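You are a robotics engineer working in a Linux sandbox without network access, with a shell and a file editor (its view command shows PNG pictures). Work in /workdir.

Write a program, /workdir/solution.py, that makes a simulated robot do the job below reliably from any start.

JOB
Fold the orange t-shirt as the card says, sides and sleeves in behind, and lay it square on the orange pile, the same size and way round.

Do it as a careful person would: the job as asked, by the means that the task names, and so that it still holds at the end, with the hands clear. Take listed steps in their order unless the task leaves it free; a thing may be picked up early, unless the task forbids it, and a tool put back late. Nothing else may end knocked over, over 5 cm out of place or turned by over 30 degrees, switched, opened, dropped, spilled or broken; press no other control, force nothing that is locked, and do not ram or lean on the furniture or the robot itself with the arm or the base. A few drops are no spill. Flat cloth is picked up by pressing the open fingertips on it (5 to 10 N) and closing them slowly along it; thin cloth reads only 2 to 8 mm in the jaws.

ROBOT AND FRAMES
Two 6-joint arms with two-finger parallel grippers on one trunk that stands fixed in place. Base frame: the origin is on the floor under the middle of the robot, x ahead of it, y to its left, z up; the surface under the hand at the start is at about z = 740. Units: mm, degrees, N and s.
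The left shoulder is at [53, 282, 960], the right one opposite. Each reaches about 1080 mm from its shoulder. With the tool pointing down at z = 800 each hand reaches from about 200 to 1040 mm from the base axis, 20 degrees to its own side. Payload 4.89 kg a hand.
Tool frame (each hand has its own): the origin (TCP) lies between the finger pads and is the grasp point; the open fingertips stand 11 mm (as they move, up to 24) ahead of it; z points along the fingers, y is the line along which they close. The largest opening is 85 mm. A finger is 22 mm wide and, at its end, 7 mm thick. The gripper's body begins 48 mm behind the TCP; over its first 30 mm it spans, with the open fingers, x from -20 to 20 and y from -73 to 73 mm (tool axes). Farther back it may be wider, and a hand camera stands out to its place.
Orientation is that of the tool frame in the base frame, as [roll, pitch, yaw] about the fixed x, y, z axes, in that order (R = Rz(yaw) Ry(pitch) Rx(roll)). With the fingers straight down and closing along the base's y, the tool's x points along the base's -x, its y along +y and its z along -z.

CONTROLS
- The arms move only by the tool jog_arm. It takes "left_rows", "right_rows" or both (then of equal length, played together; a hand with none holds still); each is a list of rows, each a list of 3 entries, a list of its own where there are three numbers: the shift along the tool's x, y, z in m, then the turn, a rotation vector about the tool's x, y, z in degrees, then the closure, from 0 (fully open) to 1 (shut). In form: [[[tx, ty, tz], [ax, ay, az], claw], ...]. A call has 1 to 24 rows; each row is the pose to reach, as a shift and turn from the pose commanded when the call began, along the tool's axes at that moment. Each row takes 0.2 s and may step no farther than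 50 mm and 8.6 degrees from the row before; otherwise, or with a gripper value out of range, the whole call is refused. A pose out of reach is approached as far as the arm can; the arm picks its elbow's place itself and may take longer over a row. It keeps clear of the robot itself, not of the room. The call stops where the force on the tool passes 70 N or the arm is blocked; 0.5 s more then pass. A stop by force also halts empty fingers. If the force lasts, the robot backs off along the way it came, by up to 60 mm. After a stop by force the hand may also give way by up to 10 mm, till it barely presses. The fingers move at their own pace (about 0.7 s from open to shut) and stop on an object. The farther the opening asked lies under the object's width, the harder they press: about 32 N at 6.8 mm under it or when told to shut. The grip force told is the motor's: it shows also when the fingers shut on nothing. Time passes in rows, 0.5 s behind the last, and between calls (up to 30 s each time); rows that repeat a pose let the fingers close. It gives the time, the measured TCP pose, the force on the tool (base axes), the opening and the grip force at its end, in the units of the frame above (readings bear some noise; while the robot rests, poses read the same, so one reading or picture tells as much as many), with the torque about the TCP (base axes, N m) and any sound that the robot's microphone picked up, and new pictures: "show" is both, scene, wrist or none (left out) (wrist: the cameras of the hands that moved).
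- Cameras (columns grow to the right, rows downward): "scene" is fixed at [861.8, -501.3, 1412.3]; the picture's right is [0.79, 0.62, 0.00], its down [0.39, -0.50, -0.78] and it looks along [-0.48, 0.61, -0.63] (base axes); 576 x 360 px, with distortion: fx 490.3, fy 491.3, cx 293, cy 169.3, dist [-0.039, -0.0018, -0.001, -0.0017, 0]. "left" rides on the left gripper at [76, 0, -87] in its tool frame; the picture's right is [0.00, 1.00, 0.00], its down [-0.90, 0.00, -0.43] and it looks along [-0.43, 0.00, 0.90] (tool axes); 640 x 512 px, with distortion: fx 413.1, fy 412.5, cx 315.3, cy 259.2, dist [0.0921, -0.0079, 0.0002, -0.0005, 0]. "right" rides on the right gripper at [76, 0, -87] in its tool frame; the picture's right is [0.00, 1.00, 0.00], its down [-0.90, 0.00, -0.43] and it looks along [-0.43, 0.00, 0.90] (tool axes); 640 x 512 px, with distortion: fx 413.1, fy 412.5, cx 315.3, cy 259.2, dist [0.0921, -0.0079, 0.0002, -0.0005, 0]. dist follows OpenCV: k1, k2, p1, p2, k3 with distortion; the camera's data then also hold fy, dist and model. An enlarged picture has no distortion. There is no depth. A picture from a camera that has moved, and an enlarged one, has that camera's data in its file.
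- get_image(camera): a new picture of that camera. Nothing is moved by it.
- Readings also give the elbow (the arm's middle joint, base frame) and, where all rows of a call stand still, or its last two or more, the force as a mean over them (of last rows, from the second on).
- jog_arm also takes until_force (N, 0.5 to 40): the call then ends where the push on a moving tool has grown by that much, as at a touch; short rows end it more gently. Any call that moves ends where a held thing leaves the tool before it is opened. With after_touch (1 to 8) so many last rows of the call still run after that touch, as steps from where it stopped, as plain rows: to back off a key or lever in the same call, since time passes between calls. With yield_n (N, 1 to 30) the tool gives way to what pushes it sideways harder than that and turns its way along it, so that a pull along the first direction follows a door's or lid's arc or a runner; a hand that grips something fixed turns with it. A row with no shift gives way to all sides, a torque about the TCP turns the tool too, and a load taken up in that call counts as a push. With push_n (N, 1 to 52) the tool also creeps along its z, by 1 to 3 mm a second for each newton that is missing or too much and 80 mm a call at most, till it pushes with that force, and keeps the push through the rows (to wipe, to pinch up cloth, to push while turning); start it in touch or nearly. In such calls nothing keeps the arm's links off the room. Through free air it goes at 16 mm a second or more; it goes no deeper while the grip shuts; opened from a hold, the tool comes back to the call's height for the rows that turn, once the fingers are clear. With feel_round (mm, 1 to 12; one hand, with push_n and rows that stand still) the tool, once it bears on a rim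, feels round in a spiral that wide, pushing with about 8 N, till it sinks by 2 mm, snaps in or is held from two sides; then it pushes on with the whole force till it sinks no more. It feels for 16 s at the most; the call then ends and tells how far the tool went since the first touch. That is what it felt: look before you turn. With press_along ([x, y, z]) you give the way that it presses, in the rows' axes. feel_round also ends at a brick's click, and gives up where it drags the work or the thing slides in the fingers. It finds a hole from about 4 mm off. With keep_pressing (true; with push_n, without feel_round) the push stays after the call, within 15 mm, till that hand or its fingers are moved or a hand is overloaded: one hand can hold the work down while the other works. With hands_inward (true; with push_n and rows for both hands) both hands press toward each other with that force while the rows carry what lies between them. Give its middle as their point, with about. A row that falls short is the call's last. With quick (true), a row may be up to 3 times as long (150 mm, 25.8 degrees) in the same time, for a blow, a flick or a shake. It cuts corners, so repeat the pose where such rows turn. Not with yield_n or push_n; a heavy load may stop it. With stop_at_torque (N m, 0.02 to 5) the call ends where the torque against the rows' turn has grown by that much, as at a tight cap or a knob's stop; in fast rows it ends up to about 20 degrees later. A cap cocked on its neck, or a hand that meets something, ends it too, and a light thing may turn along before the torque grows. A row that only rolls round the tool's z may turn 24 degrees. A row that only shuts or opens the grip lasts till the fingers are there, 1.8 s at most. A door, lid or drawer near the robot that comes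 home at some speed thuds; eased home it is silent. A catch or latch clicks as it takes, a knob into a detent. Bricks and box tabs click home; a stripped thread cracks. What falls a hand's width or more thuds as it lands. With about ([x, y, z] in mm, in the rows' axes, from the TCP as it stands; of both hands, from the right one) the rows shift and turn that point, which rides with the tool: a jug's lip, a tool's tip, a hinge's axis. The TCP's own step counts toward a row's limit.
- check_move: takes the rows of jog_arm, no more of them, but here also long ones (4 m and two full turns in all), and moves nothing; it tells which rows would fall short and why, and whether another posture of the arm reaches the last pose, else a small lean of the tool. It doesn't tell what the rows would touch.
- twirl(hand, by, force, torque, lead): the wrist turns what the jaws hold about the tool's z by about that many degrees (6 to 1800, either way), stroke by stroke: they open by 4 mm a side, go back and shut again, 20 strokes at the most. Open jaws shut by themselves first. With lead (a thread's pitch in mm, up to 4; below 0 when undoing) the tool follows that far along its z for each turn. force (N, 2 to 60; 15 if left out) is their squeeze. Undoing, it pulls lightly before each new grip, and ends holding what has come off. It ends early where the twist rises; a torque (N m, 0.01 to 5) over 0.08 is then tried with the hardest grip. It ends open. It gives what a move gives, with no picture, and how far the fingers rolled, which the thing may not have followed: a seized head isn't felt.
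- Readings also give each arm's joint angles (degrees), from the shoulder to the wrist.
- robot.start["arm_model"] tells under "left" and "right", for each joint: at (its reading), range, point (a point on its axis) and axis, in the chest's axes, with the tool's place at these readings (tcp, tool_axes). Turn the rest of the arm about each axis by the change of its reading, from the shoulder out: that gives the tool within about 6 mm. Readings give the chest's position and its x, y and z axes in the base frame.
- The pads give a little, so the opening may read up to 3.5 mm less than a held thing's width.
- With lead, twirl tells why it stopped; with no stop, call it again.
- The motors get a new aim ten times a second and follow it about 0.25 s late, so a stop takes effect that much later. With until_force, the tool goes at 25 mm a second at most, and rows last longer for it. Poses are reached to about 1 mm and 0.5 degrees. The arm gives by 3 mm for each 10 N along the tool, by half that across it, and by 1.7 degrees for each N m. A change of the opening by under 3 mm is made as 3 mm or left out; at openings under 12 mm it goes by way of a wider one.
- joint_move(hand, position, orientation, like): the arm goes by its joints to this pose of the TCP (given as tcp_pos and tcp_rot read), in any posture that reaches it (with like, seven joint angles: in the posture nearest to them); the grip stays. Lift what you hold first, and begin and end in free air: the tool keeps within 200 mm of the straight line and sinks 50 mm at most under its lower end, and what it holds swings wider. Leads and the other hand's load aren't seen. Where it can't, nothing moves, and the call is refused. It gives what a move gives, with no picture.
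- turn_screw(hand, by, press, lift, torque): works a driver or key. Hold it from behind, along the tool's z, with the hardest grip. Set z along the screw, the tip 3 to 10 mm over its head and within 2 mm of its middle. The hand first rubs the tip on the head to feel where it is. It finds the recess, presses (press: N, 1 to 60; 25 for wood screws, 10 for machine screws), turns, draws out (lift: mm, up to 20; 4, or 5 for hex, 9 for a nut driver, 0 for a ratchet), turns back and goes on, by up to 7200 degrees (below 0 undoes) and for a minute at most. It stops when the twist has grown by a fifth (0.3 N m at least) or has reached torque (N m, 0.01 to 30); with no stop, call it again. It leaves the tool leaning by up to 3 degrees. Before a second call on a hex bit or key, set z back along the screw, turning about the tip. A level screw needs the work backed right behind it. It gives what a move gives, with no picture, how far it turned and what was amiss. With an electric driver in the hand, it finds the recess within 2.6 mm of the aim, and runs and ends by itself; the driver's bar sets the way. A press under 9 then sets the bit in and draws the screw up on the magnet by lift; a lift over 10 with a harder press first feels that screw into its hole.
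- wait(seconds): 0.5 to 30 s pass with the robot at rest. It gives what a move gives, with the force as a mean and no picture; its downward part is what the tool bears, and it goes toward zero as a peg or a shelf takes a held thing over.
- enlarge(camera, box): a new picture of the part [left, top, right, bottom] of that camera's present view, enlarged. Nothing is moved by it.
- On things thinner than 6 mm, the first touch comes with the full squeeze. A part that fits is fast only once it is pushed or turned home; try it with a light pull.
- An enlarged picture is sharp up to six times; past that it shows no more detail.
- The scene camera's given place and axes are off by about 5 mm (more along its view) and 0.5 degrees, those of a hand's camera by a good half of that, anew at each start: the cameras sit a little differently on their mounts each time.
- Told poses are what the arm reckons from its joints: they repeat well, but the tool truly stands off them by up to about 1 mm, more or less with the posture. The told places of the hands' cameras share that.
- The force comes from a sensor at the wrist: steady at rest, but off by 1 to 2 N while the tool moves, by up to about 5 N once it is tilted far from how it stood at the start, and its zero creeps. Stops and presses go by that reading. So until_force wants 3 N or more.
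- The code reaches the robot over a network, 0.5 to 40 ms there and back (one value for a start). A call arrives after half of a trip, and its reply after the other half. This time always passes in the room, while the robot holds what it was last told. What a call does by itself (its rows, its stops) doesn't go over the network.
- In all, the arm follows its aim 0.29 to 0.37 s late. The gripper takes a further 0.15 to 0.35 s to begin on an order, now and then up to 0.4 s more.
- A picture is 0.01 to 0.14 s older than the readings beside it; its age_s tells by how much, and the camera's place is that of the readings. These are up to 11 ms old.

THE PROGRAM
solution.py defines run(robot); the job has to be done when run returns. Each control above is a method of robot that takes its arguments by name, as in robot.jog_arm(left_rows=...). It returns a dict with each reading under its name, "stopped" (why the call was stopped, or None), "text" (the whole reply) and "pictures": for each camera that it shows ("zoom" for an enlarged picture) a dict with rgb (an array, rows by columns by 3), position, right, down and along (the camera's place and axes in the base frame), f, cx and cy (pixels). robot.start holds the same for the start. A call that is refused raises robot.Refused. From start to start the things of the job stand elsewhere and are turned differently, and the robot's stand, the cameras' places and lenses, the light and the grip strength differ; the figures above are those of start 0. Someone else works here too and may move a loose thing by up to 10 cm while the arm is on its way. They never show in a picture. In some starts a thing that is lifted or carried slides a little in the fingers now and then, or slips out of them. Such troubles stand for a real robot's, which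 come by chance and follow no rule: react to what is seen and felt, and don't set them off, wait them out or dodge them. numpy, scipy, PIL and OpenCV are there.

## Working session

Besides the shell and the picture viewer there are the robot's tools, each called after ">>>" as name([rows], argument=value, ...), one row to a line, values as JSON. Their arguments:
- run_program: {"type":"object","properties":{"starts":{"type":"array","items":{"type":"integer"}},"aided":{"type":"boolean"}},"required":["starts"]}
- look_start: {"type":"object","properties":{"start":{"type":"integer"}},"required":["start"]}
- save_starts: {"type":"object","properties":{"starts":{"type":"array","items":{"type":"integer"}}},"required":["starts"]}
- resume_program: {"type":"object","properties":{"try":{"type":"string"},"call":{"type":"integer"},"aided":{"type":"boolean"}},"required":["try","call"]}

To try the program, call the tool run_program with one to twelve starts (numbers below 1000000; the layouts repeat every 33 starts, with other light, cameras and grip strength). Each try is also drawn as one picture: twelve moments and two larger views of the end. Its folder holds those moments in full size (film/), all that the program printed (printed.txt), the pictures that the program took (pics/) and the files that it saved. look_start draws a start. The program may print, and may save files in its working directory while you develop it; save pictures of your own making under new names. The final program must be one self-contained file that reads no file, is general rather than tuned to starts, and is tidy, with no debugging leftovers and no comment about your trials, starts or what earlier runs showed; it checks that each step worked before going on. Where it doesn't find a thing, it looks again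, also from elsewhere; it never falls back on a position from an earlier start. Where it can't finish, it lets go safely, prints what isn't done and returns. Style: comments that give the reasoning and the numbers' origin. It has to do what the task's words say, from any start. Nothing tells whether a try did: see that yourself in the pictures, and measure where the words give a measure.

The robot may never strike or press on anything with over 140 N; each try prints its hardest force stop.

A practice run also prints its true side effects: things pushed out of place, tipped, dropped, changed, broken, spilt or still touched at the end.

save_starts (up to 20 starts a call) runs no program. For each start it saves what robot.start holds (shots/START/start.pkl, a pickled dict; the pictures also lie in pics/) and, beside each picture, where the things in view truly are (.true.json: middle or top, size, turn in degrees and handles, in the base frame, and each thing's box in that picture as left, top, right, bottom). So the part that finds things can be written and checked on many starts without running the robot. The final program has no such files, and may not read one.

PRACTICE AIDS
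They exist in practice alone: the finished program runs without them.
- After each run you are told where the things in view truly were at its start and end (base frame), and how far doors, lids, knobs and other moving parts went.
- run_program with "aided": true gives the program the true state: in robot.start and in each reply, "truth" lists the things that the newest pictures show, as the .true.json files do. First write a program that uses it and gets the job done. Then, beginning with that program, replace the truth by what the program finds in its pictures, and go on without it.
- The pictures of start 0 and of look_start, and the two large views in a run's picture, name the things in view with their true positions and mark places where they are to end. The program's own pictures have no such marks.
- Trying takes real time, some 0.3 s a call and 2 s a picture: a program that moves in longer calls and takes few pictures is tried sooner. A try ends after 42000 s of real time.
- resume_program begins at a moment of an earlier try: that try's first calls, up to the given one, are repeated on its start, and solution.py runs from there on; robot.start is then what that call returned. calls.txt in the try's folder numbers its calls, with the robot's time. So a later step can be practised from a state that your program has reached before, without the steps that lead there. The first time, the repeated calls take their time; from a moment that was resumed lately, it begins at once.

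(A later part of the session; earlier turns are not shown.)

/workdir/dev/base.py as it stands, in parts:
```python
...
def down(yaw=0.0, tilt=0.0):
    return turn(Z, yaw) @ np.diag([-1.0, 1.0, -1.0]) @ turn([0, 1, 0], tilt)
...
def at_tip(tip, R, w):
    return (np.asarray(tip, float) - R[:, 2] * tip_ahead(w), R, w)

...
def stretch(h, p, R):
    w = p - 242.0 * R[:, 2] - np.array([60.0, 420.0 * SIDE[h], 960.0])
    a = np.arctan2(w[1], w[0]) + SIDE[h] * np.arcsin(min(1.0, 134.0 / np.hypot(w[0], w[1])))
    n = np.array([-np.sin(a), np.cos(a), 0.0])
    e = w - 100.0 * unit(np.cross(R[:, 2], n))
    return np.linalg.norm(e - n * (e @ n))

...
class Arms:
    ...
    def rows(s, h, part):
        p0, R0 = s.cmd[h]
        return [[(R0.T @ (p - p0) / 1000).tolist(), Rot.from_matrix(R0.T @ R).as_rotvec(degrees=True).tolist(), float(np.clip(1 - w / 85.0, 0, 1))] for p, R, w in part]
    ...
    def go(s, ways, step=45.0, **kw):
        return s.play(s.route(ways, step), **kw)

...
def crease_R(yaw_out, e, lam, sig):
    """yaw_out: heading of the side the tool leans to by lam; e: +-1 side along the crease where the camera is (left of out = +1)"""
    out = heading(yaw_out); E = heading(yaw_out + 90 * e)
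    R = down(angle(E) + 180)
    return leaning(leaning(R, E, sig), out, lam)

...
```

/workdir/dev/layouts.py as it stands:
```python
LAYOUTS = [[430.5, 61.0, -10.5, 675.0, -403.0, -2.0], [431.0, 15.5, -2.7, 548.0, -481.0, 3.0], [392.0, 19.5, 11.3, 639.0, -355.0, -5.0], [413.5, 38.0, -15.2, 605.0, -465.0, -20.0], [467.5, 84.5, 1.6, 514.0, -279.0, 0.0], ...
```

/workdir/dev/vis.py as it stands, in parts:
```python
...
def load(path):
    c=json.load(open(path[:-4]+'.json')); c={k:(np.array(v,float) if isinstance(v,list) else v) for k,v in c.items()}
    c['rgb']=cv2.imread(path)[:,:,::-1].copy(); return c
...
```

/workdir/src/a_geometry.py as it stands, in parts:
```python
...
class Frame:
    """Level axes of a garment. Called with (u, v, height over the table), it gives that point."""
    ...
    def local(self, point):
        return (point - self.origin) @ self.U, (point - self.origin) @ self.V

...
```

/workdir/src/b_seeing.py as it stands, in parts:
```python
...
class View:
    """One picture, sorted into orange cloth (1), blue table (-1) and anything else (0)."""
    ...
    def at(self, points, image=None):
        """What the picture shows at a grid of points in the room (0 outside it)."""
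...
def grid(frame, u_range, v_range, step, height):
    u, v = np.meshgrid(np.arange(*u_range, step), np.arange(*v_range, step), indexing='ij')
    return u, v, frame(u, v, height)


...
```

View /workdir/start0/pics/000_scene.png

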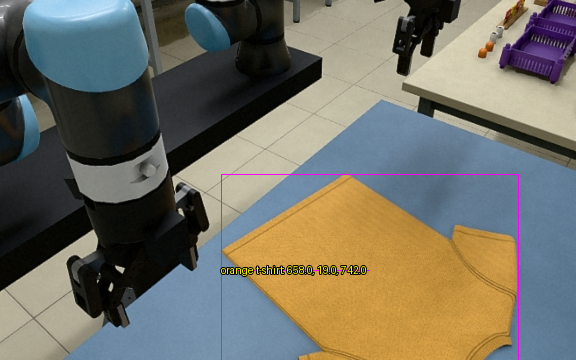

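View /workdir/runs/016_start0/film.png

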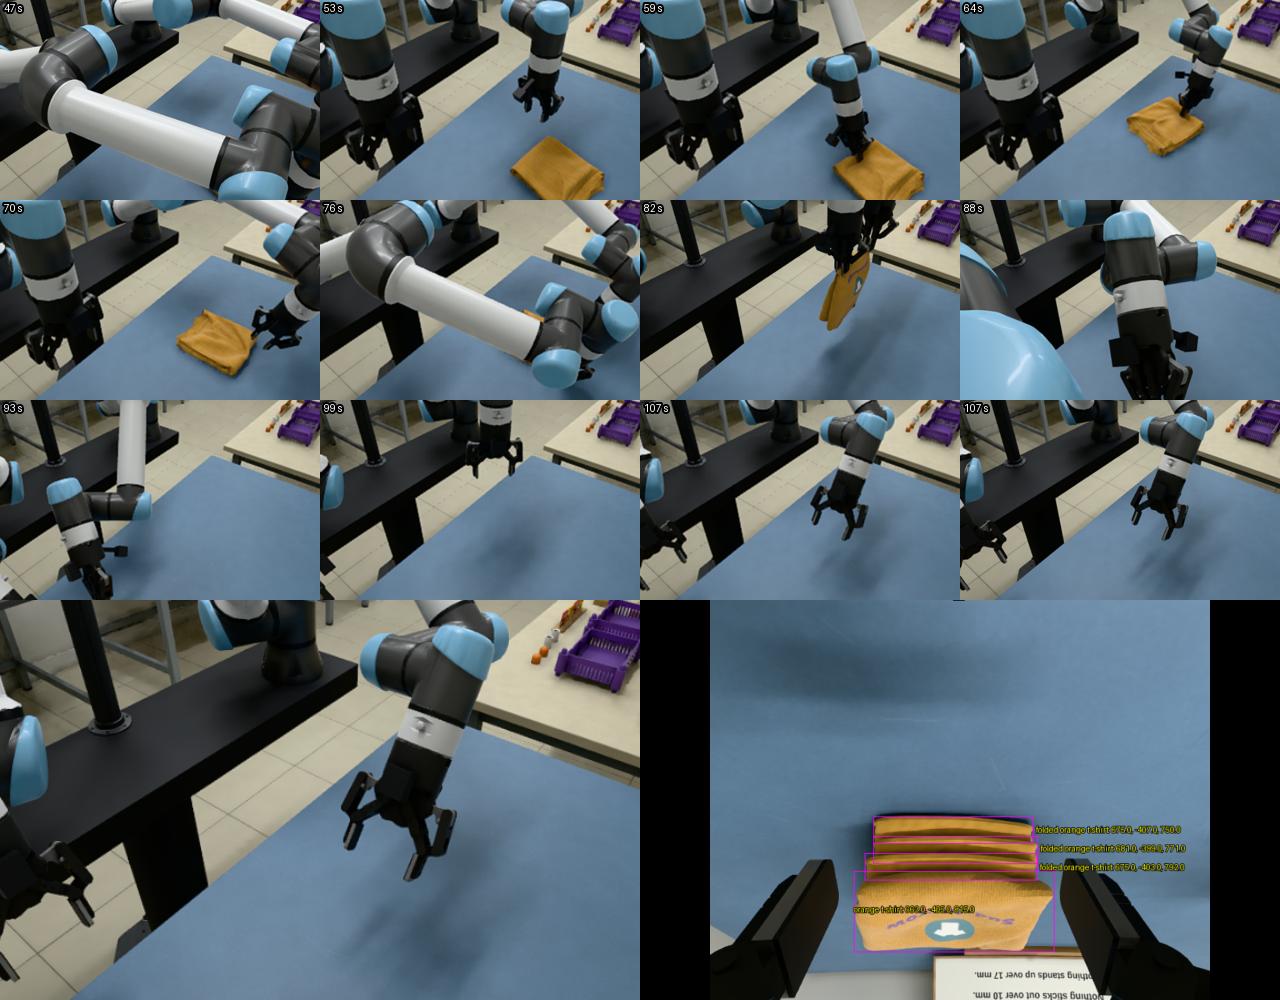

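```bash
cd /workdir && tail -22 runs/016_start0/solution.py; tail -25 runs/018_start0/solution.py; cat runs/018_start0/printed.txt; cat runs/016_start0/calls.txt | head -50; tail -12 runs/013_start0/solution.py; tail -12 runs/011_start0/solution.py; cat runs/011_start0/printed.txt runs/013_start0/printed.txt; tail -50 runs/017_start0/solution.py
```

```text
    e = 1 if total < 0 else -1
    pinch2(A, {h: (P(0, v), -P.U, crease_R(P.yaw + 180, e, 20, 0), 28)}, show=show); F0.tell(A.last)
    pivot = P(160, 0); path = []; yaw = P.yaw
    n1 = int(np.ceil(pull / 30))
    for k in range(n1 + n2):
        if k < n1: pivot = pivot - heading(yaw) * pull / n1
        else: yaw += total / n2; pivot = pivot - heading(yaw) * creep / n2
        Q = Frame(pivot - heading(yaw) * 160, yaw)
        path.append(reach(h, Q(25, v, 10), crease_R(yaw + 180, e, 20, 0), 0))
    A.play({h: path}, show=show); brief(A, 'spun'); Q.tell(A.last)
    release(A, {h: -Q.U}, show=show); Q.tell(A.last)
    return Q

def run(robot):
    A = Arms(robot); F = F0
    Q = Frame([748, 75], -180.5)
    Pf = Frame([675, -403], -2.0)
    A.go({'left': [(np.array([700, 200, 950.]), down(-90), 50)], 'right': [(np.array([650, -150, 950.]), down(80), 50)]})
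    carry(A, Q, Pf, -1, half=68, show='wrist', lay=[(135, 205, 0), (100, 185, -5), (60, 160, -15), (20, 125, -25), (-20, 85, -35), (-60, 45, -42), (-88, 18, -45)])
    A.go({'left': [(np.array([520, 0, 1000.]), down(-45), 85)]})
    Pf.tell(look_at(A, 'right', Pf(0, 0), Pf.yaw, 400))
    A.go({'left': [(np.array([620, -60, 900.]), down(-90, -35), 85)], 'right': [(np.array([400, -400, 900.]), down(0, -25), 85)]}, show='wrist')

def spin(A, P, h, total, pull, show=None, v=0.0, n2=28, creep=60):
    """one hand turns the packet on the table by total degrees"""
    e = 1 if total < 0 else -1
    pinch2(A, {h: (P(0, v), -P.U, crease_R(P.yaw + 180, e, 20, 0), 28)}, show=show); F0.tell(A.last)
    pivot = P(160, 0); path = []; yaw = P.yaw
    n1 = int(np.ceil(pull / 30))
    for k in range(n1 + n2):
        if k < n1: pivot = pivot - heading(yaw) * pull / n1
        else: yaw += total / n2; pivot = pivot - heading(yaw) * creep / n2
        Q = Frame(pivot - heading(yaw) * 160, yaw)
        path.append(reach(h, Q(25, v, 10), crease_R(yaw + 180, e, 20, 0), 0))
    A.play({h: path}, show=show); brief(A, 'spun'); Q.tell(A.last)
    release(A, {h: -Q.U}, show=show); Q.tell(A.last)
    return Q

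def run(robot):
    A = Arms(robot); Pf = Frame([675, -403], -2.0); h = 'right'
    R = down(Pf.yaw)
    for u, v, w in ((-92, 42, 70), (-92, -42, 70), (-92, 0, 30), (-50, 42, 70), (-50, -42, 70), (10, 0, 70)):
        A.go({h: [at_tip(Pf(u, v, 62 + 55), R, w), at_tip(Pf(u, v, 62 + 10), R, w)]}, step=[45, 15])
        A.play({h: [A.now(h)] * 6}, push_n=12); brief(A, 'pat')
        A.go({h: [at_tip(Pf(u, v, 62 + 70), R, w)]}, step=20, show='wrist'); Pf.tell(A.last)
    Pf.tell(look_at(A, 'right', Pf(0, 0), Pf.yaw, 400))
    A.go({'left': [(np.array([620, -60, 900.]), down(-90, -35), 85)], 'right': [(np.array([400, -400, 900.]), down(0, -25), 85)]}, show='wrist')
pat t 107.0 l: [520.4, 379.5, 1002.5] F [-0.5, -0.5, 0.5] w 84.8 g 0.0 r: [585.5, -356.5, 823.2] F [-0.5, 1.8, 9.5] w 71.6 g 3.5
   STOP stopped in row 4 (right hand): the held thing left the tool; the commanded pose is now the measured one
     own [[82, 46, 68], [72, -57, 65], [42, 28, 77], [20, -27, 74]] neck [107, 1, 64] corners [[99, -102, 67], [93, 91, 66], [-108, 88, 77], [-106, -82, 85]] top 837.0 open 0.29
pat t 111.7 l: [520.3, 379.6, 1002.6] F [0.1, -0.2, 0.2] w 84.8 g 0.0 r: [581.7, -442.4, 822.6] F [-1.4, -0.6, 9.7] w 71.6 g 3.1
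   STOP stopped in row 4 (right hand): the held thing left the tool; the commanded pose is now the measured one
     own [[82, 46, 68], [73, -56, 65], [42, 28, 77], [20, -27, 74]] neck [107, 0, 64] corners [[98, -102, 66], [93, 91, 66], [-109, 88, 78], [-109, -84, 79]] top 833.0 open 0.29
pat t 116.2 l: [520.2, 379.7, 1002.6] F [-0.6, -0.3, 0.3] w 84.8 g 0.0 r: [583.6, -399.9, 828.8] F [-2.4, 0.4, 12.6] w 30.4 g 0.4
     own [[82, 46, 68], [73, -56, 65], [42, 28, 77], [20, -27, 74]] neck [107, 0, 64] corners [[98, -102, 67], [94, 91, 66], [-110, 87, 80], [-109, -83, 81]] top 834.0 open 0.29
pat t 121.1 l: [520.3, 379.5, 1002.6] F [-0.5, 0.1, -0.3] w 84.8 g 0.3 r: [627.3, -359.3, 825.1] F [-0.4, 1.2, 10.8] w 71.6 g 3.5
   STOP stopped in row 4 (right hand): the held thing left the tool; the commanded pose is now the measured one
     own [[82, 46, 68], [73, -55, 65], [42, 28, 77], [20, -27, 74]] neck [105, 3, 64] corners [[99, -99, 67], [92, 93, 67], [-111, 88, 78], [-109, -83, 81]] top 834.0 open 0.3
pat t 125.8 l: [520.1, 379.7, 1002.7] F [-0.9, 0.0, 0.5] w 84.8 g 0.1 r: [623.7, -443.3, 825.0] F [-3.1, 0.5, 10.9] w 71.6 g 3.1
   STOP stopped in row 4 (right hand): the held thing left the tool; the commanded pose is now the measured one
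     own [[82, 46, 68], [73, -56, 65], [42, 28, 77], [20, -27, 74]] neck [105, 2, 64] corners [[97, -100, 67], [92, 92, 67], [-111, 88, 78], [-109, -84, 81]] top 831.0 open 0.3
pat t 130.4 l: [520.1, 379.6, 1002.8] F [-1.8, -0.4, 0.1] w 84.8 g 0.1 r: [685.3, -403.1, 825.4] F [-1.8, 1.0, 11.5] w 71.6 g 2.9
   STOP stopped in row 4 (right hand): the held thing left the tool; the commanded pose is now the measured one
     own [[83, 47, 68], [75, -56, 66], [43, 29, 76], [22, -28, 70]] neck [106, 3, 64] corners [[98, -99, 68], [92, 93, 67], [-111, 88, 78], [-109, -84, 80]] top 831.0 open 0.3
     own [[83, 47, 68], [75, -56, 66], [43, 29, 76], [22, -28, 70]] neck [106, 3, 64] corners [[98, -99, 68], [92, 93, 67], [-111, 88, 78], [-109, -84, 80]] top 831.0 open 0.3
1 3.9 s jog_arm
2 7.1 s jog_arm
3 10.9 s jog_arm
4 13.8 s jog_arm
5 17.2 s jog_arm
6 17.2 s get_image
7 20.3 s jog_arm
8 23.5 s jog_arm
9 27.3 s jog_arm
10 29.3 s jog_arm
11 32.9 s jog_arm
12 32.9 s get_image
13 36.6 s jog_arm
14 39.8 s jog_arm
15 44.6 s jog_arm
16 46.8 s jog_arm
17 48.9 s jog_arm
18 53.4 s jog_arm
19 55.2 s jog_arm
20 58.6 s jog_arm
21 64.1 s jog_arm
22 67.1 s jog_arm
23 69.8 s jog_arm
24 72.8 s jog_arm
25 74.4 s jog_arm
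26 76.0 s jog_arm
27 79.5 s jog_arm
28 82.2 s jog_arm
29 87.5 s jog_arm
30 90.5 s jog_arm
31 93.4 s jog_arm
32 96.9 s jog_arm
33 99.4 s jog_arm
34 103.0 s jog_arm
35 103.0 s get_image
36 107.1 s jog_arm
def look_at(A, h, c, yaw, H=400, tilt=15):
    R = down(yaw, tilt); o = 'right' if h == 'left' else 'left'
    A.go({h: [(np.array([c[0], c[1], TABLE + H]) - heading(yaw) * 30 - R @ np.array([76, 0, -87.]), R, 85)],
          o: [(np.array([520, 380 * SIDE[o], 1000.]), down(), 85)]})
    return A.robot.get_image(camera=h)

def run(robot):
    A = Arms(robot)
    F = Frame([430.5, 61], angle([426.5, -79]))
    hem_fold(A, F, show='wrist')
    A.go({h: [(F(300, SIDE[h] * 120, 150), down(F.yaw - SIDE[h] * 45), 85)] for h in HANDS})
    F.tell(look_at(A, 'left', F(320, 0), F.yaw, 380))
    fold(A, {h: (F(18, SIDE[h] * v), crease - 18, R0[h], 20, 15) for h in HANDS}, F.U, 10, show, n=20); F.tell(A.last)
    let_go(A, F.U, show); F.tell(A.last)

def run(robot):
    A = Arms(robot)
    F = Frame([430.5, 61], angle([426.5, -79]))
    side_fold(A, F, 1, show='wrist')
    look(A, F, 250)
    side_fold(A, F, -1, show='wrist')
    look(A, F, 250)
    hem_fold(A, F, show='wrist')
    look(A, F, 330, H=330)
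hover t 3.9 l: [808.0, 253.4, 767.9] F [-0.1, 0.0, 1.0] w 33.6 g 0.1 r: [476.3, 221.1, 768.6] F [-0.5, -0.3, 1.1] w 30.4 g 0.1
shut t 7.1 l: [805.2, 238.4, 765.9] F [0.4, 1.8, 6.8] w 1.7 g 31.9 r: [474.2, 208.0, 765.4] F [0.1, 0.8, 5.9] w 1.7 g 31.9
     own [[-3, -161, 2], [1, 151, 5], [346, 243, 1], [343, -251, 3]] neck [433, 1, 2] corners [[353, 236, 1], [0, 152, 1], [-3, -161, 2], [343, -251, 3]] top 752.0 open 1.0
over t 10.9 l: [749.8, -57.8, 772.8] F [-1.2, 0.0, -0.1] w 1.7 g 31.5 r: [451.4, 85.7, 773.1] F [0.4, -0.8, 0.5] w 1.7 g 31.8
     own [[-3, -162, 2], [1, 38, 13], [345, -49, 8], [344, -250, 3]] neck [431, 4, 2] corners [[423, 91, 12], [-3, 93, 6], [-3, -162, 2], [344, -250, 3]] top 764.0 open 0.8
free t 13.8 l: [743.2, -92.8, 843.1] F [-0.6, 0.0, -0.6] w 19.5 g 0.0 r: [445.0, 50.6, 841.6] F [-0.2, 0.2, -0.2] w 19.5 g 0.1
     own [[-3, -162, 2], [4, 28, 16], [342, -48, 11], [344, -250, 3]] neck [431, 4, 2] corners [[423, 92, 12], [-3, 94, 4], [-3, -162, 2], [344, -250, 3]] top 766.0 open 0.8
     own [[-3, -162, 2], [4, 28, 16], [342, -48, 11], [344, -250, 3]] neck [431, 4, 2] corners [[423, 92, 12], [-3, 94, 4], [-3, -162, 2], [344, -250, 3]] top 766.0 open 0.8
hover t 20.3 l: [415.7, -105.7, 769.9] F [-0.5, 0.3, 0.9] w 29.6 g 0.1 r: [713.9, -253.8, 768.3] F [0.0, 0.0, 0.9] w 34.4 g 0.1
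shut t 23.5 l: [419.0, -92.0, 765.8] F [-0.7, -2.1, 5.8] w 0.8 g 31.6 r: [716.9, -238.4, 765.2] F [-0.4, -1.9, 5.6] w 1.7 g 32.1
     own [[-2, -156, 1], [5, 27, 16], [340, -49, 11], [343, -243, 1]] neck [430, 2, 2] corners [[423, 91, 11], [-4, 94, 5], [-2, -156, 1], [350, -235, 1]] top 766.0 open 0.8
over t 27.3 l: [440.5, 30.8, 772.5] F [0.0, -1.4, 1.4] w 0.8 g 32.0 r: [770.7, 56.0, 774.3] F [-0.9, 0.0, 0.9] w 1.7 g 31.6
     own [[-1, -44, 11], [5, 27, 16], [336, -40, 15], [342, 47, 10]] neck [429, 1, 2] corners [[423, 90, 11], [-3, 94, 4], [-3, -93, 15], [422, -90, 6]] top 766.0 open 0.55
   !! right hand out of reach, approached as far as the arm can: row 6 (row 6: joint 3 at its end (1 is at the shoulder); short by 22.0 mm and 0.0 degrees)
free t 29.3 l: [445.9, 63.7, 810.2] F [0.3, -0.7, 1.0] w 19.5 g 0.1 r: [775.1, 86.0, 790.3] F [-0.1, -0.2, 0.4] w 19.5 g 0.1
     own [[1, -42, 16], [5, 27, 16], [337, -42, 14], [338, 47, 15]] neck [429, 1, 2] corners [[423, 92, 9], [-4, 94, 4], [-1, -100, 12], [422, -91, 5]] top 770.0 open 0.56
     own [[1, -42, 16], [5, 27, 16], [337, -42, 14], [338, 47, 15]] neck [429, 1, 2] corners [[423, 92, 9], [-4, 94, 4], [-1, -100, 12], [422, -91, 5]] top 770.0 open 0.56
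hover t 36.6 l: [443.5, 132.7, 770.9] F [-0.1, -0.2, 0.4] w 31.9 g 0.0 r: [417.6, -10.0, 770.6] F [0.0, -0.2, 1.1] w 31.5 g 0.0
shut t 39.8 l: [458.5, 128.8, 766.8] F [-2.0, 1.0, 5.8] w 3.1 g 32.3 r: [432.3, -12.2, 766.2] F [-3.0, -0.3, 6.8] w 6.1 g 2.7
     own [[17, -44, 22], [12, 30, 17], [337, -42, 14], [338, 47, 15]] neck [429, 1, 2] corners [[423, 92, 9], [21, 94, 1], [13, -95, 12], [422, -91, 5]] top 770.0 open 0.54
   !! left hand out of reach, approached as far as the arm can: row 20 (row 20: joint 3 at its end (1 is at the shoulder); short by 17.0 mm and 0.0 degrees)
over t 44.5 l: [839.5, 60.0, 791.7] F [-0.1, 0.2, 0.5] w 2.7 g 31.6 r: [826.2, -85.6, 781.3] F [-0.9, 0.7, 0.7] w 3.1 g 31.3
     own [[422, -46, 33], [415, 35, 26], [343, -45, 11], [346, 45, 9]] neck [431, 3, 2] corners [[423, 93, 8], [220, 77, 18], [233, -98, 16], [427, -88, 3]] top 781.0 open 0.28
   !! left hand out of reach, approached as far as the arm can: row 7 (row 7: joint 3 at its end (1 is at the shoulder); short by 22.0 mm and 0.0 degrees)
   !! right hand out of reach, approached as far as the arm can: row 7 (row 7: joint 3 at its end (1 is at the shoulder); short by 32.0 mm and 0.0 degrees)
free t 46.5 l: [868.3, 56.1, 841.7] F [-0.2, -0.2, 0.1] w 19.9 g 0.1 r: [857.8, -92.0, 819.1] F [0.0, -0.2, 0.3] w 19.9 g 0.0
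     own [[436, -44, 6], [418, 29, 4], [343, -44, 12], [346, 45, 9]] neck [432, 3, 2] corners [[423, 94, 7], [220, 77, 16], [233, -98, 16], [435, -87, 18]] top 779.0 open 0.28
   !! left hand out of reach, approached as far as the arm can: row 6 (row 6: joint 3 at its end (1 is at the shoulder); short by 13.0 mm and 8.0 degrees)
     own [[436, -44, 6], [418, 29, 4], [343, -44, 12], [346, 45, 9]] neck [432, 3, 2] corners [[423, 94, 7], [220, 77, 16], [233, -98, 16], [435, -87, 18]] top 779.0 open 0.28
hover t 36.6 l: [443.6, 132.8, 770.9] F [-0.2, -0.3, 0.5] w 31.9 g 0.0 r: [416.9, -9.9, 771.1] F [-0.4, -0.2, 1.1] w 31.5 g 0.0
shut t 39.8 l: [458.5, 128.5, 766.9] F [-1.3, 0.4, 6.9] w 3.1 g 31.6 r: [433.0, -12.0, 768.2] F [-0.5, 1.0, 6.9] w 5.7 g 3.4
     own [[20, -42, 25], [12, 30, 19], [337, -42, 14], [338, 47, 15]] neck [429, 1, 2] corners [[423, 92, 9], [22, 94, 1], [18, -97, 12], [422, -90, 6]] top 770.0 open 0.54
over t 44.6 l: [850.8, 57.4, 782.0] F [0.5, -0.1, -0.1] w 3.1 g 31.9 r: [826.2, -86.1, 780.6] F [-0.7, 0.3, 1.0] w 3.6 g 31.4
     own [[423, -46, 35], [423, 30, 25], [343, -44, 12], [349, 44, 9]] neck [432, 2, 2] corners [[426, 93, 4], [237, 91, 12], [234, -96, 16], [426, -89, 2]] top 777.0 open 0.28
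free t 46.8 l: [882.2, 52.3, 852.2] F [-0.7, -0.3, -0.1] w 19.9 g 0.1 r: [859.7, -93.2, 850.9] F [0.0, -1.0, -1.1] w 19.5 g 0.0
     own [[439, -44, 6], [431, 30, 5], [342, -44, 12], [349, 44, 9]] neck [432, 2, 2] corners [[426, 93, 5], [236, 90, 11], [233, -95, 16], [439, -87, 19]] top 776.0 open 0.28
   !! left hand out of reach, approached as far as the arm can: row 8 (row 8: joint 3 at its end (1 is at the shoulder); short by 18.0 mm and 5.0 degrees)
     own [[439, -44, 6], [431, 30, 5], [342, -44, 12], [349, 44, 9]] neck [432, 2, 2] corners [[426, 93, 5], [236, 90, 11], [233, -95, 16], [439, -87, 19]] top 776.0 open 0.28
    E = {'left': 1, 'right': -1}; yo = Q.yaw + 180
    A.go({h: [(Q(-40, -SIDE[h] * 110, 160), crease_R(yo, E[h], 10, sig[h]), 50)] for h in HANDS})
    pinch2(A, {h: (Q(0, -SIDE[h] * half), -Q.U, crease_R(yo, E[h], 20, sig[h]), 28) for h in HANDS}, show=show); Q.tell(A.last)
    ways = {h: [at_tip(Q(u, -SIDE[h] * half, z), crease_R(yo, E[h], l, sig[h]), 0) for u, z, l in ((28, 40, 20), (60, 130, 10), (120, 200, 0), (150, 290, 0))] for h in HANDS}
    A.go(ways, step=35, show='both' if show else None); brief(A, 'up'); Q.tell(A.last)
    c0 = Q(150, 0, 290); c1 = Pf(lay[0][0], 0, 290); d = (Pf.yaw - yo + 180) % 360 - 180; n = 20
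    paths = {h: [] for h in HANDS}
    for k in range(1, n + 1):
        t = k / n; y = yo + d * min(1, 1.4 * t); c = c0 + (c1 - c0) * t
        for h in HANDS: paths[h].append(crease_pose(h, c + heading(y + 90) * SIDE[h] * half, y, E[h], 0, sig[h]))
    A.go(paths, show='both' if show else None); brief(A, 'there'); Pf.tell(A.last)
    P = lambda L: {h: [crease_pose(h, Pf(u, SIDE[h] * half, 62 + z), Pf.yaw, E[h], l, sig[h]) for u, z, l in L] for h in HANDS}
    A.go(P(lay[:4]), step=20, show=show); brief(A, 'half'); Pf.tell(A.last)
    A.go(P(lay[4:]), step=20, show=show); brief(A, 'laid'); Pf.tell(A.last)
    release(A, {h: -Pf.U for h in HANDS}, back=50, show=show); Pf.tell(A.last)

F0 = Frame([430.5, 61], angle([426.5, -79]))

def spin(A, P, h, total, pull, show=None, v=0.0, n2=28, creep=60):
    """one hand turns the packet on the table by total degrees"""
    e = 1 if total < 0 else -1
    pinch2(A, {h: (P(0, v), -P.U, crease_R(P.yaw + 180, e, 20, 0), 28)}, show=show); F0.tell(A.last)
    pivot = P(160, 0); path = []; yaw = P.yaw
    n1 = int(np.ceil(pull / 30))
    for k in range(n1 + n2):
        if k < n1: pivot = pivot - heading(yaw) * pull / n1
        else: yaw += total / n2; pivot = pivot - heading(yaw) * creep / n2
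        Q = Frame(pivot - heading(yaw) * 160, yaw)
        path.append(reach(h, Q(25, v, 10), crease_R(yaw + 180, e, 20, 0), 0))
    A.play({h: path}, show=show); brief(A, 'spun'); Q.tell(A.last)
    release(A, {h: -Q.U}, show=show); Q.tell(A.last)
    return Q

def cam_pose(c, yaw, tilt):
    R = down(yaw, tilt); return (np.asarray(c, float) - R @ np.array([76, 0, -87.]), R, 85)

def run(robot):
    import json
    A = Arms(robot)
    def quick(ways, **kw):
        P = A.route(ways); n = len(P['right'])
        A.play({h: p[::-1][::2][::-1] for h, p in P.items()}, quick=True, **kw)
    log = []
    def note(tag):
        T = A.last.get('truth'); log.append((tag, T)); print(tag, A.last['time_s'], [(t['name'][:6], t['centre']) for t in T or []])
    quick({'left': [cam_pose([450, 130, 1290], 0, 8)], 'right': [cam_pose([450, -300, 1290], 0, 8)]}, show='wrist'); note('survey')
    T = [t for t in A.last['truth'] if 'folded' in t['name']]; t = max(T, key=lambda t: t['centre'][2])
    c = np.array(t['centre']); c[2] = 1130
    quick({'right': [cam_pose(c - heading(t['yaw'] + 90) * 15, t['yaw'] + 90, 15)]}, show='wrist'); note('pile')
    json.dump(log, open('log.json', 'w'))
```

```bash
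cd /workdir && cat > dev/clear.py <<'E'
import sys,pickle,json; sys.path.insert(0,'/workdir/dev')
exec(open('/workdir/src/a_geometry.py').read()+open('/workdir/src/b_seeing.py').read())
from layouts import LAYOUTS
for k,L in enumerate(LAYOUTS):
    s=pickle.load(open(f'/workdir/shots/{k}/start.pkl','rb'))
    V=[View(s['pictures'][h]) for h in ('left','right','scene')]
    F=Frame(L[:2],L[2]); P=Frame(L[3:5],L[5])
    gaps=[]
    for v in (160,70,-70,-160):
        u,vv,pts=grid(F,(-250,0),(v-5,v+6),1.0,0)
        g=[]
        for w in V:
            t=(w.at(pts)<0).mean(1)>0.5; t=t[::-1]; t[:8]=True
            g.append(int(np.argmin(t)) if not t.all() else 250)
        gaps.append(max(g))
    def dist(p):
        u,v=P.local(p); return np.hypot(max(0,abs(u)-118),max(0,abs(v)-99))
    m=s['arm_model']['left']
    print(k,L,'table',gaps,'sleeve gap %.0f cuff %.0f hem %.0f axis %.0f'%(dist(F(336,-261)),min(dist(F(*p)) for p in np.linspace((248,-205),(338,-261),9)),dist(F(16,-166)),min(dist(F(u,0)) for u in range(0,450,20))), s['chest position'])
print(json.dumps(m)[:1500])
print(open('/workdir/shots/0/pics/'+sorted(__import__('os').listdir('/workdir/shots/0/pics'))[-1]).read()[:2500])
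E
python3 dev/clear.py
```

```text
0 [430.5, 61.0, -10.5, 675.0, -403.0, -2.0] table [107, 8, 8, 8] sleeve gap 48 cuff 48 hem 243 axis 296 [0.1, 0.1, 960.1]
1 [431.0, 15.5, -2.7, 548.0, -481.0, 3.0] table [9, 8, 8, 8] sleeve gap 148 cuff 149 hem 236 axis 380 [-0.2, -0.1, 959.8]
2 [392.0, 19.5, 11.3, 639.0, -355.0, -5.0] table [47, 64, 95, 110] sleeve gap 96 cuff 97 hem 139 axis 288 [-0.3, -0.1, 960.1]
3 [413.5, 38.0, -15.2, 605.0, -465.0, -20.0] table [146, 121, 83, 60] sleeve gap 76 cuff 76 hem 250 axis 327 [-0.0, -0.2, 960.1]
4 [467.5, 84.5, 1.6, 514.0, -279.0, 0.0] table [8, 8, 36, 116] sleeve gap 179 cuff 111 hem 99 axis 264 [-0.0, 0.1, 960.0]
5 [289.0, -52.5, -2.2, 521.0, -560.0, -25.0] table [35, 8, 8, 19] sleeve gap 153 cuff 153 hem 256 axis 361 [0.2, -0.1, 960.2]
6 [390.0, -38.5, 3.4, 703.0, -498.0, 27.0] table [21, 8, 8, 8] sleeve gap 80 cuff 80 hem 294 axis 339 [0.1, 0.0, 959.9]
7 [400.0, 43.5, -19.0, 613.0, -468.0, 24.0] table [138, 109, 62, 32] sleeve gap 35 cuff 34 hem 323 axis 261 [0.1, 0.1, 960.0]
8 [382.5, -22.0, 18.1, 611.0, -407.0, -28.0] table [8, 115, 158, 186] sleeve gap 195 cuff 170 hem 137 axis 283 [-0.1, -0.0, 959.9]
9 [491.0, -74.5, -1.6, 595.0, -422.0, 9.0] table [79, 77, 74, 70] sleeve gap 116 cuff 42 hem 94 axis 226 [0.0, 0.1, 960.1]
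10 [339.0, 110.5, -16.4, 494.0, -372.0, -10.0] table [124, 98, 58, 32] sleeve gap 52 cuff 52 hem 219 axis 308 [0.0, 0.1, 960.0]
11 [398.5, 93.0, 7.1, 624.0, -365.0, -13.0] table [16, 8, 14, 54] sleeve gap 167 cuff 168 hem 197 axis 349 [0.1, -0.1, 960.0]
12 [412.0, -5.5, 9.7, 581.0, -365.0, 0.0] table [71, 8, 8, 22] sleeve gap 107 cuff 90 hem 100 axis 265 [-0.2, -0.0, 960.0]
13 [321.5, 64.5, 2.2, 646.0, -420.0, 2.0] table [8, 8, 8, 8] sleeve gap 137 cuff 137 hem 288 axis 397 [0.1, 0.0, 959.8]
14 [433.0, 98.0, -16.5, 509.0, -365.0, -7.0] table [8, 8, 8, 8] sleeve gap 54 cuff 56 hem 187 axis 305 [0.0, 0.1, 960.0]
15 [356.0, 8.5, 8.5, 557.0, -437.0, 5.0] table [33, 46, 8, 8] sleeve gap 142 cuff 143 hem 198 axis 364 [0.1, -0.1, 960.1]
16 [415.5, -23.5, -5.7, 659.0, -474.0, 11.0] table [8, 8, 8, 8] sleeve gap 43 cuff 43 hem 236 axis 295 [0.1, 0.2, 959.9]
17 [376.5, -41.5, -1.5, 531.0, -477.0, 20.0] table [66, 67, 62, 62] sleeve gap 103 cuff 82 hem 203 axis 296 [-0.1, 0.1, 960.1]
18 [498.5, 82.5, 2.3, 599.0, -353.0, -5.0] table [78, 79, 85, 89] sleeve gap 156 cuff 147 hem 163 axis 327 [-0.2, -0.0, 960.1]
19 [424.0, -111.5, 12.7, 547.0, -443.0, -23.0] table [8, 43, 77, 99] sleeve gap 156 cuff 136 hem 36 axis 201 [0.1, -0.0, 960.0]
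20 [418.0, -68.5, 1.8, 606.0, -448.0, 16.0] table [50, 52, 56, 59] sleeve gap 68 cuff 38 hem 153 axis 260 [-0.1, -0.1, 960.0]
21 [334.0, 84.0, 11.5, 523.0, -271.0, 17.0] table [8, 61, 88, 105] sleeve gap 115 cuff 74 hem 129 axis 276 [-0.1, 0.2, 960.1]
22 [415.5, -46.5, -0.9, 653.0, -503.0, 26.0] table [36, 44, 51, 48] sleeve gap 59 cuff 60 hem 260 axis 311 [0.1, -0.1, 959.9]
23 [437.0, 127.0, -18.4, 530.0, -362.0, 4.0] table [202, 8, 8, 8] sleeve gap 43 cuff 44 hem 236 axis 298 [-0.2, 0.0, 960.1]
24 [405.5, 76.5, 12.7, 584.0, -357.0, -8.0] table [8, 89, 124, 145] sleeve gap 187 cuff 188 hem 162 axis 328 [0.1, 0.1, 959.9]
25 [521.0, 83.0, 7.6, 711.0, -395.0, 19.0] table [8, 8, 8, 141] sleeve gap 164 cuff 162 hem 249 axis 379 [-0.2, -0.1, 959.9]
26 [391.0, -35.0, -3.4, 558.0, -450.0, -5.0] table [28, 23, 14, 9] sleeve gap 53 cuff 54 hem 149 axis 302 [-0.0, 0.1, 959.9]
27 [452.5, -73.5, 0.2, 600.0, -395.0, 10.0] table [8, 41, 47, 42] sleeve gap 79 cuff 2 hem 77 axis 204 [0.0, -0.0, 960.0]
28 [427.5, 40.5, 5.7, 676.0, -395.0, 0.0] table [48, 59, 76, 8] sleeve gap 110 cuff 110 hem 199 axis 348 [-0.1, 0.1, 960.1]
29 [378.5, 135.5, 10.8, 521.0, -348.0, 24.0] table [8, 50, 82, 95] sleeve gap 227 cuff 203 hem 235 axis 378 [0.1, -0.2, 960.0]
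30 [381.0, 74.0, -3.8, 519.0, -397.0, -21.0] table [8, 8, 8, 8] sleeve gap 141 cuff 142 hem 179 axis 331 [-0.1, -0.0, 960.1]
31 [324.5, 146.0, -7.4, 604.0, -409.0, 27.0] table [8, 8, 54, 42] sleeve gap 118 cuff 117 hem 376 axis 366 [-0.1, -0.2, 960.0]
32 [486.0, -104.5, 3.4, 805.0, -470.0, 19.0] table [9, 14, 24, 27] sleeve gap 9 cuff 8 hem 209 axis 257 [-0.0, 0.1, 960.1]
{"at": [9.32, 16.74, 0.0, 82.46, 99.2, 89.97, 9.28], "range": [[-170.0, 170.0], [-95.0, 112.0], [0.0, 0.0], [2.0, 164.0], [-66.0, 273.0], [-170.0, 170.0], [-175.0, 175.0]], "point": [[60.0, 420.0, 0.0], [37.6, 283.8, 0.0], [37.6, 283.8, 0.0], [179.7, 393.3, 407.0], [561.5, 330.6, 344.3], [540.9, 205.2, 344.3], [639.6, 189.0, 244.3]], "axis": [[0.0, 0.0, -1.0], [0.162, 0.9868, 0.0], [0.0, 0.0, 0.0], [0.162, 0.9868, 0.0], [-0.162, -0.9868, 0.0], [0.9868, -0.162, 0.0], [0.0001, 0.0006, 1.0]], "slides": [false, false, false, false, false, false, false], "tcp": [639.6, 188.9, 102.3], "tool_axes": [[-1.0, 0.0009, 0.0001], [0.0009, 1.0, -0.0006], [-0.0001, -0.0006, -1.0]]}
{"time_s": 0.0, "things": [{"name": "orange t-shirt", "centre": [658.0, 19.0, 742.0], "corners": [[817.0, 246.0, 743.0], [461.0, 225.0, 742.0], [400.0, -103.0, 742.0], [725.0, -250.0, 743.0]], "top_z": 748.0, "own_corners": [[400.0, -103.0, 742.0], [461.0, 225.0, 742.0], [817.0, 246.0, 743.0], [725.0, -250.0, 743.0]], "lies_open": 1.0, "neck": [857.0, -18.0, 742.0], "box": [221, 174, 518, 364]}, {"name": "folded orange t-shirt", "centre": [675.0, -403.0, 792.0], "size": [189.0, 229.0, 21.0], "yaw": -92.0, "tilt": 0, "foot_top_z": [782.0, 802.0]}, {"name": "folded orange t-shirt", "centre": [681.0, -399.0, 771.0], "size": [189.0, 229.0, 21.0], "yaw": -91.0, "tilt": 0, "foot_top_z": [758.0, 783.0]}, {"name": "folded orange t-shirt", "centre":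 [675.0, -407.0, 750.0], "size": [189.0, 229.0, 21.0], "yaw": -94.0, "tilt": 0, "foot_top_z": [738.0, 762.0]}]}
```

```bash
cd /workdir && tail -30 runs/019_start0/solution.py; head -c 1500 runs/019_start0/printed.txt; cp dev/base.py solution.py; cat >> solution.py <<'E'

def run(robot):
    A = Arms(robot); h = 'right'
    A.go({'left': [(np.array([520, 380, 1000.]), down(), 85)], 'right': [(np.array([600, -420, 950.]), down(90), 30)]})
    first = True
    for y in (-340, -420, -500, -600):
        for x in (370, 410, 450, 490):
            out = []
            for lam, sig in ((-15, 5), (-30, 5), (-45, 5), (-45, 25)):
                pose = at_tip([x, y, 820], crease_R(0, -1, lam, sig), 0)
                r = robot.check_move(right_rows=A.rows(h, [pose]))
                if first: print({k: v for k, v in r.items() if k != 'pictures'}); first = False
                t = r['text']; w = pose[0] - 242 * pose[1][:, 2] - np.array([60, -420, 960])
                out.append('   %d,%d st %.0f r %.0f z %.0f: %s' % (lam, sig, stretch(h, *pose[:2]), np.hypot(*w[:2]), w[2], t.replace('\n', ' ')[:170]))
            print(x, y); print('\n'.join(out))
E
```

```text
        for h in HANDS: paths[h].append(crease_pose(h, c + heading(y + 90) * SIDE[h] * half, y, E[h], 0, sig[h]))
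    A.go(paths, show='both' if show else None); brief(A, 'there'); Pf.tell(A.last)
    P = lambda L: {h: [crease_pose(h, Pf(u, SIDE[h] * half, 62 + z), Pf.yaw, E[h], l, sig[h]) for u, z, l in L] for h in HANDS}
    A.go(P(lay[:4]), step=20, show=show); brief(A, 'half'); Pf.tell(A.last)
    A.go(P(lay[4:]), step=20, show=show); brief(A, 'laid'); Pf.tell(A.last)
    release(A, {h: -Pf.U for h in HANDS}, back=50, show=show); Pf.tell(A.last)

F0 = Frame([430.5, 61], angle([426.5, -79]))

def spin(A, P, h, total, pull, show=None, v=0.0, n2=28, creep=60):
    """one hand turns the packet on the table by total degrees"""
    e = 1 if total < 0 else -1
    pinch2(A, {h: (P(0, v), -P.U, crease_R(P.yaw + 180, e, 20, 0), 28)}, show=show); F0.tell(A.last)
    pivot = P(160, 0); path = []; yaw = P.yaw
    n1 = int(np.ceil(pull / 30))
    for k in range(n1 + n2):
        if k < n1: pivot = pivot - heading(yaw) * pull / n1
        else: yaw += total / n2; pivot = pivot - heading(yaw) * creep / n2
        Q = Frame(pivot - heading(yaw) * 160, yaw)
        path.append(reach(h, Q(25, v, 10), crease_R(yaw + 180, e, 20, 0), 0))
    A.play({h: path}, show=show); brief(A, 'spun'); Q.tell(A.last)
    release(A, {h: -Q.U}, show=show); Q.tell(A.last)
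    return Q

def run(robot):
    A = Arms(robot); F = F0
    P = Frame(F(234, -2), F.yaw)
    A.go({'right': [(np.array([520, -330, 1000.]), down(), 85)], 'left': [(F(250, 100, 200), down(0), 50), (F(210, -40, 160), down(F.yaw + 90), 50)]})
    Q = spin(A, P, 'left', -170, 240, v=-68, show='wrist')
    Q.tell(look_at(A, 'left', Q(110, 0), 0, 380))
hover t 55.2 l: [645.4, -51.0, 773.9] F [-1.1, -0.5, 1.0] w 50.0 g 0.1 r: [520.0, -329.7, 1000.1] F [-0.4, 0.0, 0.2] w 84.8 g 0.1
shut t 58.6 l: [665.1, -54.1, 769.9] F [-3.6, -0.3, 7.0] w 8.4 g 32.1 r: [519.8, -329.6, 1000.2] F [-0.6, 0.0, 0.1] w 84.8 g 0.0
     own [[435, -49, 6], [429, 29, 5], [341, -45, 12], [347, 43, 10]] neck [432, 0, 2] corners [[425, 92, 6], [233, 84, 10], [251, -95, 27], [433, -91, 18]] top 776.0 open 0.26
spun t 67.1 l: [730.8, 137.3, 773.1] F [0.4, 0.5, 2.0] w 7.1 g 29.6 r: [519.8, -329.7, 1000.2] F [0.0, 0.3, 0.0] w 84.8 g 0.1
     own [[193, -102, 6], [212, -27, 5], [109, -77, 12], [137, 6, 10]] neck [208, -55, 2] corners [[15, -93, 7], [180, -143, 20], [220, 36, 6], [37, 73, 7]] top 775.0 open 0.26
free t 69.7 l: [778.2, 137.4, 851.0] F [-0.3, -0.1, 0.3] w 34.4 g 0.0 r: [520.0, -329.6, 1000.1] F [0.5, 0.2, 0.0] w 84.8 g 0.0
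     own [[193, -103, 6], [212, -27, 5], [109, -78, 12], [137, 6, 10]] neck [208, -55, 2] corners [[-11, -93, 19], [180, -145, 16], [220, 36, 6], [25, 66, 15]] top 776.0 open 0.27
     own [[193, -103, 6], [212, -27, 5], [109, -78, 12], [137, 6, 10]] neck [208, -55, 2] corners [[-11, -93, 19], [180, -145, 16], [220, 36, 6], [25, 66, 15]] top 776.0 open 0.27
```

>>> run_program(starts=[0], aided=true)

```text
start 0: the program ran to its end; ended at 3 s after 65 calls; force stops 0; side effects: none; picture: runs/020_start0/film.png
truly, at the start (base frame, mm): orange t-shirt middle [658.0, 19.0, 742.0], its own corners (two of the hem, then the upper outer ends) [[400.0, -103.0, 742.0], [461.0, 225.0, 742.0], [817.0, 246.0, 743.0], [725.0, -250.0, 743.0]], the middle of its top edge [857.0, -18.0, 742.0], 100% lying open; folded orange t-shirt middle [675.0, -403.0, 792.0], turned -92.0 degrees; folded orange t-shirt middle [681.0, -399.0, 771.0], turned -91.0 degrees; folded orange t-shirt middle [675.0, -407.0, 750.0], turned -94.0 degrees
truly, at the end (base frame, mm): orange t-shirt middle [658.0, 19.0, 742.0], its own corners (two of the hem, then the upper outer ends) [[400.0, -103.0, 742.0], [461.0, 225.0, 742.0], [817.0, 246.0, 743.0], [725.0, -250.0, 743.0]], the middle of its top edge [857.0, -18.0, 742.0], 100% lying open; folded orange t-shirt middle [675.0, -403.0, 792.0], turned -92.0 degrees; folded orange t-shirt middle [675.0, -407.0, 750.0], turned -94.0 degrees
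st pose)
   -45,25 st 152 r 263 z 30: right hand would fall short: row 1 (row 1: joint 6 at its end (1 is at the shoulder); short by 20.0 mm and 4.0 degrees; another posture of the arm reaches the last pose)
450 -500
   -15,5 st 234 r 338 z 116: every row is in reach
   -30,5 st 159 r 278 z 89: every row is in reach
   -45,5 st 90 r 228 z 47: right hand would fall short: row 1 (row 1: the arm would meet the robot's body; short by 38.0 mm and 8.0 degrees; another posture of the arm reaches the last pose)
   -45,25 st 171 r 292 z 30: every row is in reach
490 -500
   -15,5 st 272 r 376 z 116: every row is in reach
   -30,5 st 199 r 315 z 89: every row is in reach
   -45,5 st 138 r 264 z 47: right hand would fall short: row 1 (row 1: the arm would meet the robot's body; short by 10.0 mm and 3.0 degrees; no clear posture reaches the last pose from here; it doe
   -45,25 st 198 r 323 z 30: every row is in reach
370 -600
   -15,5 st 217 r 316 z 116: every row is in reach
   -30,5 st 160 r 270 z 89: every row is in reach
   -45,5 st 117 r 237 z 47: right hand would fall short: row 1 (row 1: the arm would meet the robot's body; short by 70.0 mm and 9.0 degrees; another posture of the arm reaches the last pose)
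   -45,25 st 227 r 324 z 30: right hand would fall short: row 1 (row 1: joint 6 at its end (1 is at the shoulder); short by 66.0 mm and 10.0 degrees; another posture of the arm reaches the last pose)
410 -600
   -15,5 st 246 r 347 z 116: every row is in reach
   -30,5 st 184 r 298 z 89: every row is in reach
   -45,5 st 132 r 260 z 47: right hand would fall short: row 1 (row 1: the arm would meet the robot's body; short by 33.0 mm and 5.0 degrees; no clear posture reaches the last pose from here; it doe
   -45,25 st 239 r 343 z 30: right hand would fall short: row 1 (row 1: joint 6 at its end (1 is at the shoulder); short by 42.0 mm and 7.0 degrees; another posture of the arm reaches the last pose)
450 -600
   -15,5 st 278 r 380 z 116: every row is in reach
   -30,5 st 213 r 328 z 89: every row is in reach
   -45,5 st 158 r 287 z 47: every row is in reach
   -45,25 st 255 r 366 z 30: right hand would fall short: row 1 (row 1: joint 6 at its end (1 is at the shoulder); short by 20.0 mm and 4.0 degrees; another posture of the arm reaches the last pose)
490 -600
   -15,5 st 311 r 415 z 116: every row is in reach
   -30,5 st 246 r 360 z 89: every row is in reach
   -45,5 st 192 r 317 z 47: every row is in reach
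   -45,25 st 276 r 391 z 30: every row is in reach
```

```bash
cd /workdir && sed -e 's/right hand would fall short: row 1 (row 1://' -e 's/(1 is at the shoulder)//' -e 's/; another posture.*//' -e 's/; no clear post.*//' -e 's/every row is in reach/ok/' runs/020_start0/printed.txt | cut -c1-200
```

```text
{'stopped': None, 'text': 'ok', 'every row is in reach': '', 'truth': [{'name': 'orange t-shirt', 'centre': [658.0, 19.0, 742.0], 'corners': [[817.0, 246.0, 743.0], [461.0, 225.0, 742.0], [400.0, -103
370 -340
   -15,5 st 146 r 248 z 116: ok
   -30,5 st 61 r 186 z 89:  the arm would meet the robot's body; short by 56.0 mm and 6.0 degrees
   -45,5 st 73 r 135 z 47:  the arm would meet the robot's body; short by 92.0 mm and 15.0 degrees
   -45,25 st 85 r 143 z 30:  the arm would meet the robot's body; short by 87.0 mm and 16.0 degrees
410 -340
   -15,5 st 182 r 287 z 116: ok
   -30,5 st 102 r 225 z 89:  the arm would meet the robot's body; short by 29.0 mm and 4.0 degrees
   -45,5 st 33 r 172 z 47:  the arm would meet the robot's body; short by 67.0 mm and 13.0 degrees
   -45,25 st 40 r 183 z 30:  the arm would meet the robot's body; short by 62.0 mm and 14.0 degrees
450 -340
   -15,5 st 221 r 326 z 116: ok
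   -30,5 st 145 r 264 z 89:  the arm would meet the robot's body; short by 4.0 mm and 1.0 degrees
   -45,5 st 89 r 211 z 47:  the arm would meet the robot's body; short by 42.0 mm and 9.0 degrees
   -45,25 st 80 r 222 z 30:  the arm would meet the robot's body; short by 40.0 mm and 10.0 degrees
490 -340
   -15,5 st 260 r 366 z 116: ok
   -30,5 st 188 r 303 z 89: ok
   -45,5 st 137 r 249 z 47:  the arm would meet the robot's body; short by 7.0 mm and 2.0 degrees
   -45,25 st 132 r 262 z 30:  the arm would meet the robot's body; short by 14.0 mm and 4.0 degrees
370 -420
   -15,5 st 144 r 243 z 116:  the arm would meet the robot's body; short by 5.0 mm and 0.0 degrees
   -30,5 st 69 r 179 z 89:  the arm would meet the robot's body; short by 55.0 mm and 6.0 degrees
   -45,5 st 122 r 125 z 47:  the arm would meet the robot's body; short by 89.0 mm and 15.0 degrees
   -45,25 st 89 r 179 z 30:  the arm would meet the robot's body; short by 76.0 mm and 15.0 degrees
410 -420
   -15,5 st 180 r 282 z 116: ok
   -30,5 st 97 r 219 z 89:  the arm would meet the robot's body; short by 29.0 mm and 4.0 degrees
   -45,5 st 14 r 164 z 47:  the arm would meet the robot's body; short by 65.0 mm and 13.0 degrees
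   -45,25 st 91 r 212 z 30:  the arm would meet the robot's body; short by 50.0 mm and 11.0 degrees
450 -420
   -15,5 st 218 r 322 z 116: ok
   -30,5 st 139 r 259 z 89:  the arm would meet the robot's body; short by 6.0 mm and 1.0 degrees
   -45,5 st 68 r 204 z 47:  the arm would meet the robot's body; short by 42.0 mm and 10.0 degrees
   -45,25 st 114 r 247 z 30:  the arm would meet the robot's body; short by 25.0 mm and 6.0 degrees
490 -420
   -15,5 st 257 r 362 z 116: ok
   -30,5 st 182 r 299 z 89: ok
   -45,5 st 122 r 244 z 47:  the arm would meet the robot's body; short by 17.0 mm and 4.0 degrees
   -45,25 st 151 r 283 z 30: ok
370 -500
   -15,5 st 166 r 263 z 116: ok
   -30,5 st 98 r 205 z 89:  the arm would meet the robot's body; short by 46.0 mm and 5.0 degrees
   -45,5 st 71 r 160 z 47:  the arm would meet the robot's body; short by 87.0 mm and 14.0 degrees
   -45,25 st 140 r 238 z 30:  the arm can't take that pose from this posture; short by 47.0 mm and 9.0 degrees
410 -500
   -15,5 st 198 r 300 z 116: ok
   -30,5 st 123 r 241 z 89:  the arm would meet the robot's body; short by 20.0 mm and 2.0 degrees
   -45,5 st 53 r 193 z 47:  the arm would meet the robot's body; short by 62.0 mm and 12.0 degrees
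   -45,25 st 152 r 263 z 30:  joint 6 at its end ; short by 20.0 mm and 4.0 degrees
450 -500
   -15,5 st 234 r 338 z 116: ok
   -30,5 st 159 r 278 z 89: ok
   -45,5 st 90 r 228 z 47:  the arm would meet the robot's body; short by 38.0 mm and 8.0 degrees
   -45,25 st 171 r 292 z 30: ok
490 -500
   -15,5 st 272 r 376 z 116: ok
   -30,5 st 199 r 315 z 89: ok
   -45,5 st 138 r 264 z 47:  the arm would meet the robot's body; short by 10.0 mm and 3.0 degrees
   -45,25 st 198 r 323 z 30: ok
370 -600
   -15,5 st 217 r 316 z 116: ok
   -30,5 st 160 r 270 z 89: ok
   -45,5 st 117 r 237 z 47:  the arm would meet the robot's body; short by 70.0 mm and 9.0 degrees
   -45,25 st 227 r 324 z 30:  joint 6 at its end ; short by 66.0 mm and 10.0 degrees
410 -600
   -15,5 st 246 r 347 z 116: ok
   -30,5 st 184 r 298 z 89: ok
   -45,5 st 132 r 260 z 47:  the arm would meet the robot's body; short by 33.0 mm and 5.0 degrees
   -45,25 st 239 r 343 z 30:  joint 6 at its end ; short by 42.0 mm and 7.0 degrees
450 -600
   -15,5 st 278 r 380 z 116: ok
   -30,5 st 213 r 328 z 89: ok
   -45,5 st 158 r 287 z 47: ok
   -45,25 st 255 r 366 z 30:  joint 6 at its end ; short by 20.0 mm and 4.0 degrees
490 -600
   -15,5 st 311 r 415 z 116: ok
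   -30,5 st 246 r 360 z 89: ok
   -45,5 st 192 r 317 z 47: ok
   -45,25 st 276 r 391 z 30: ok
```

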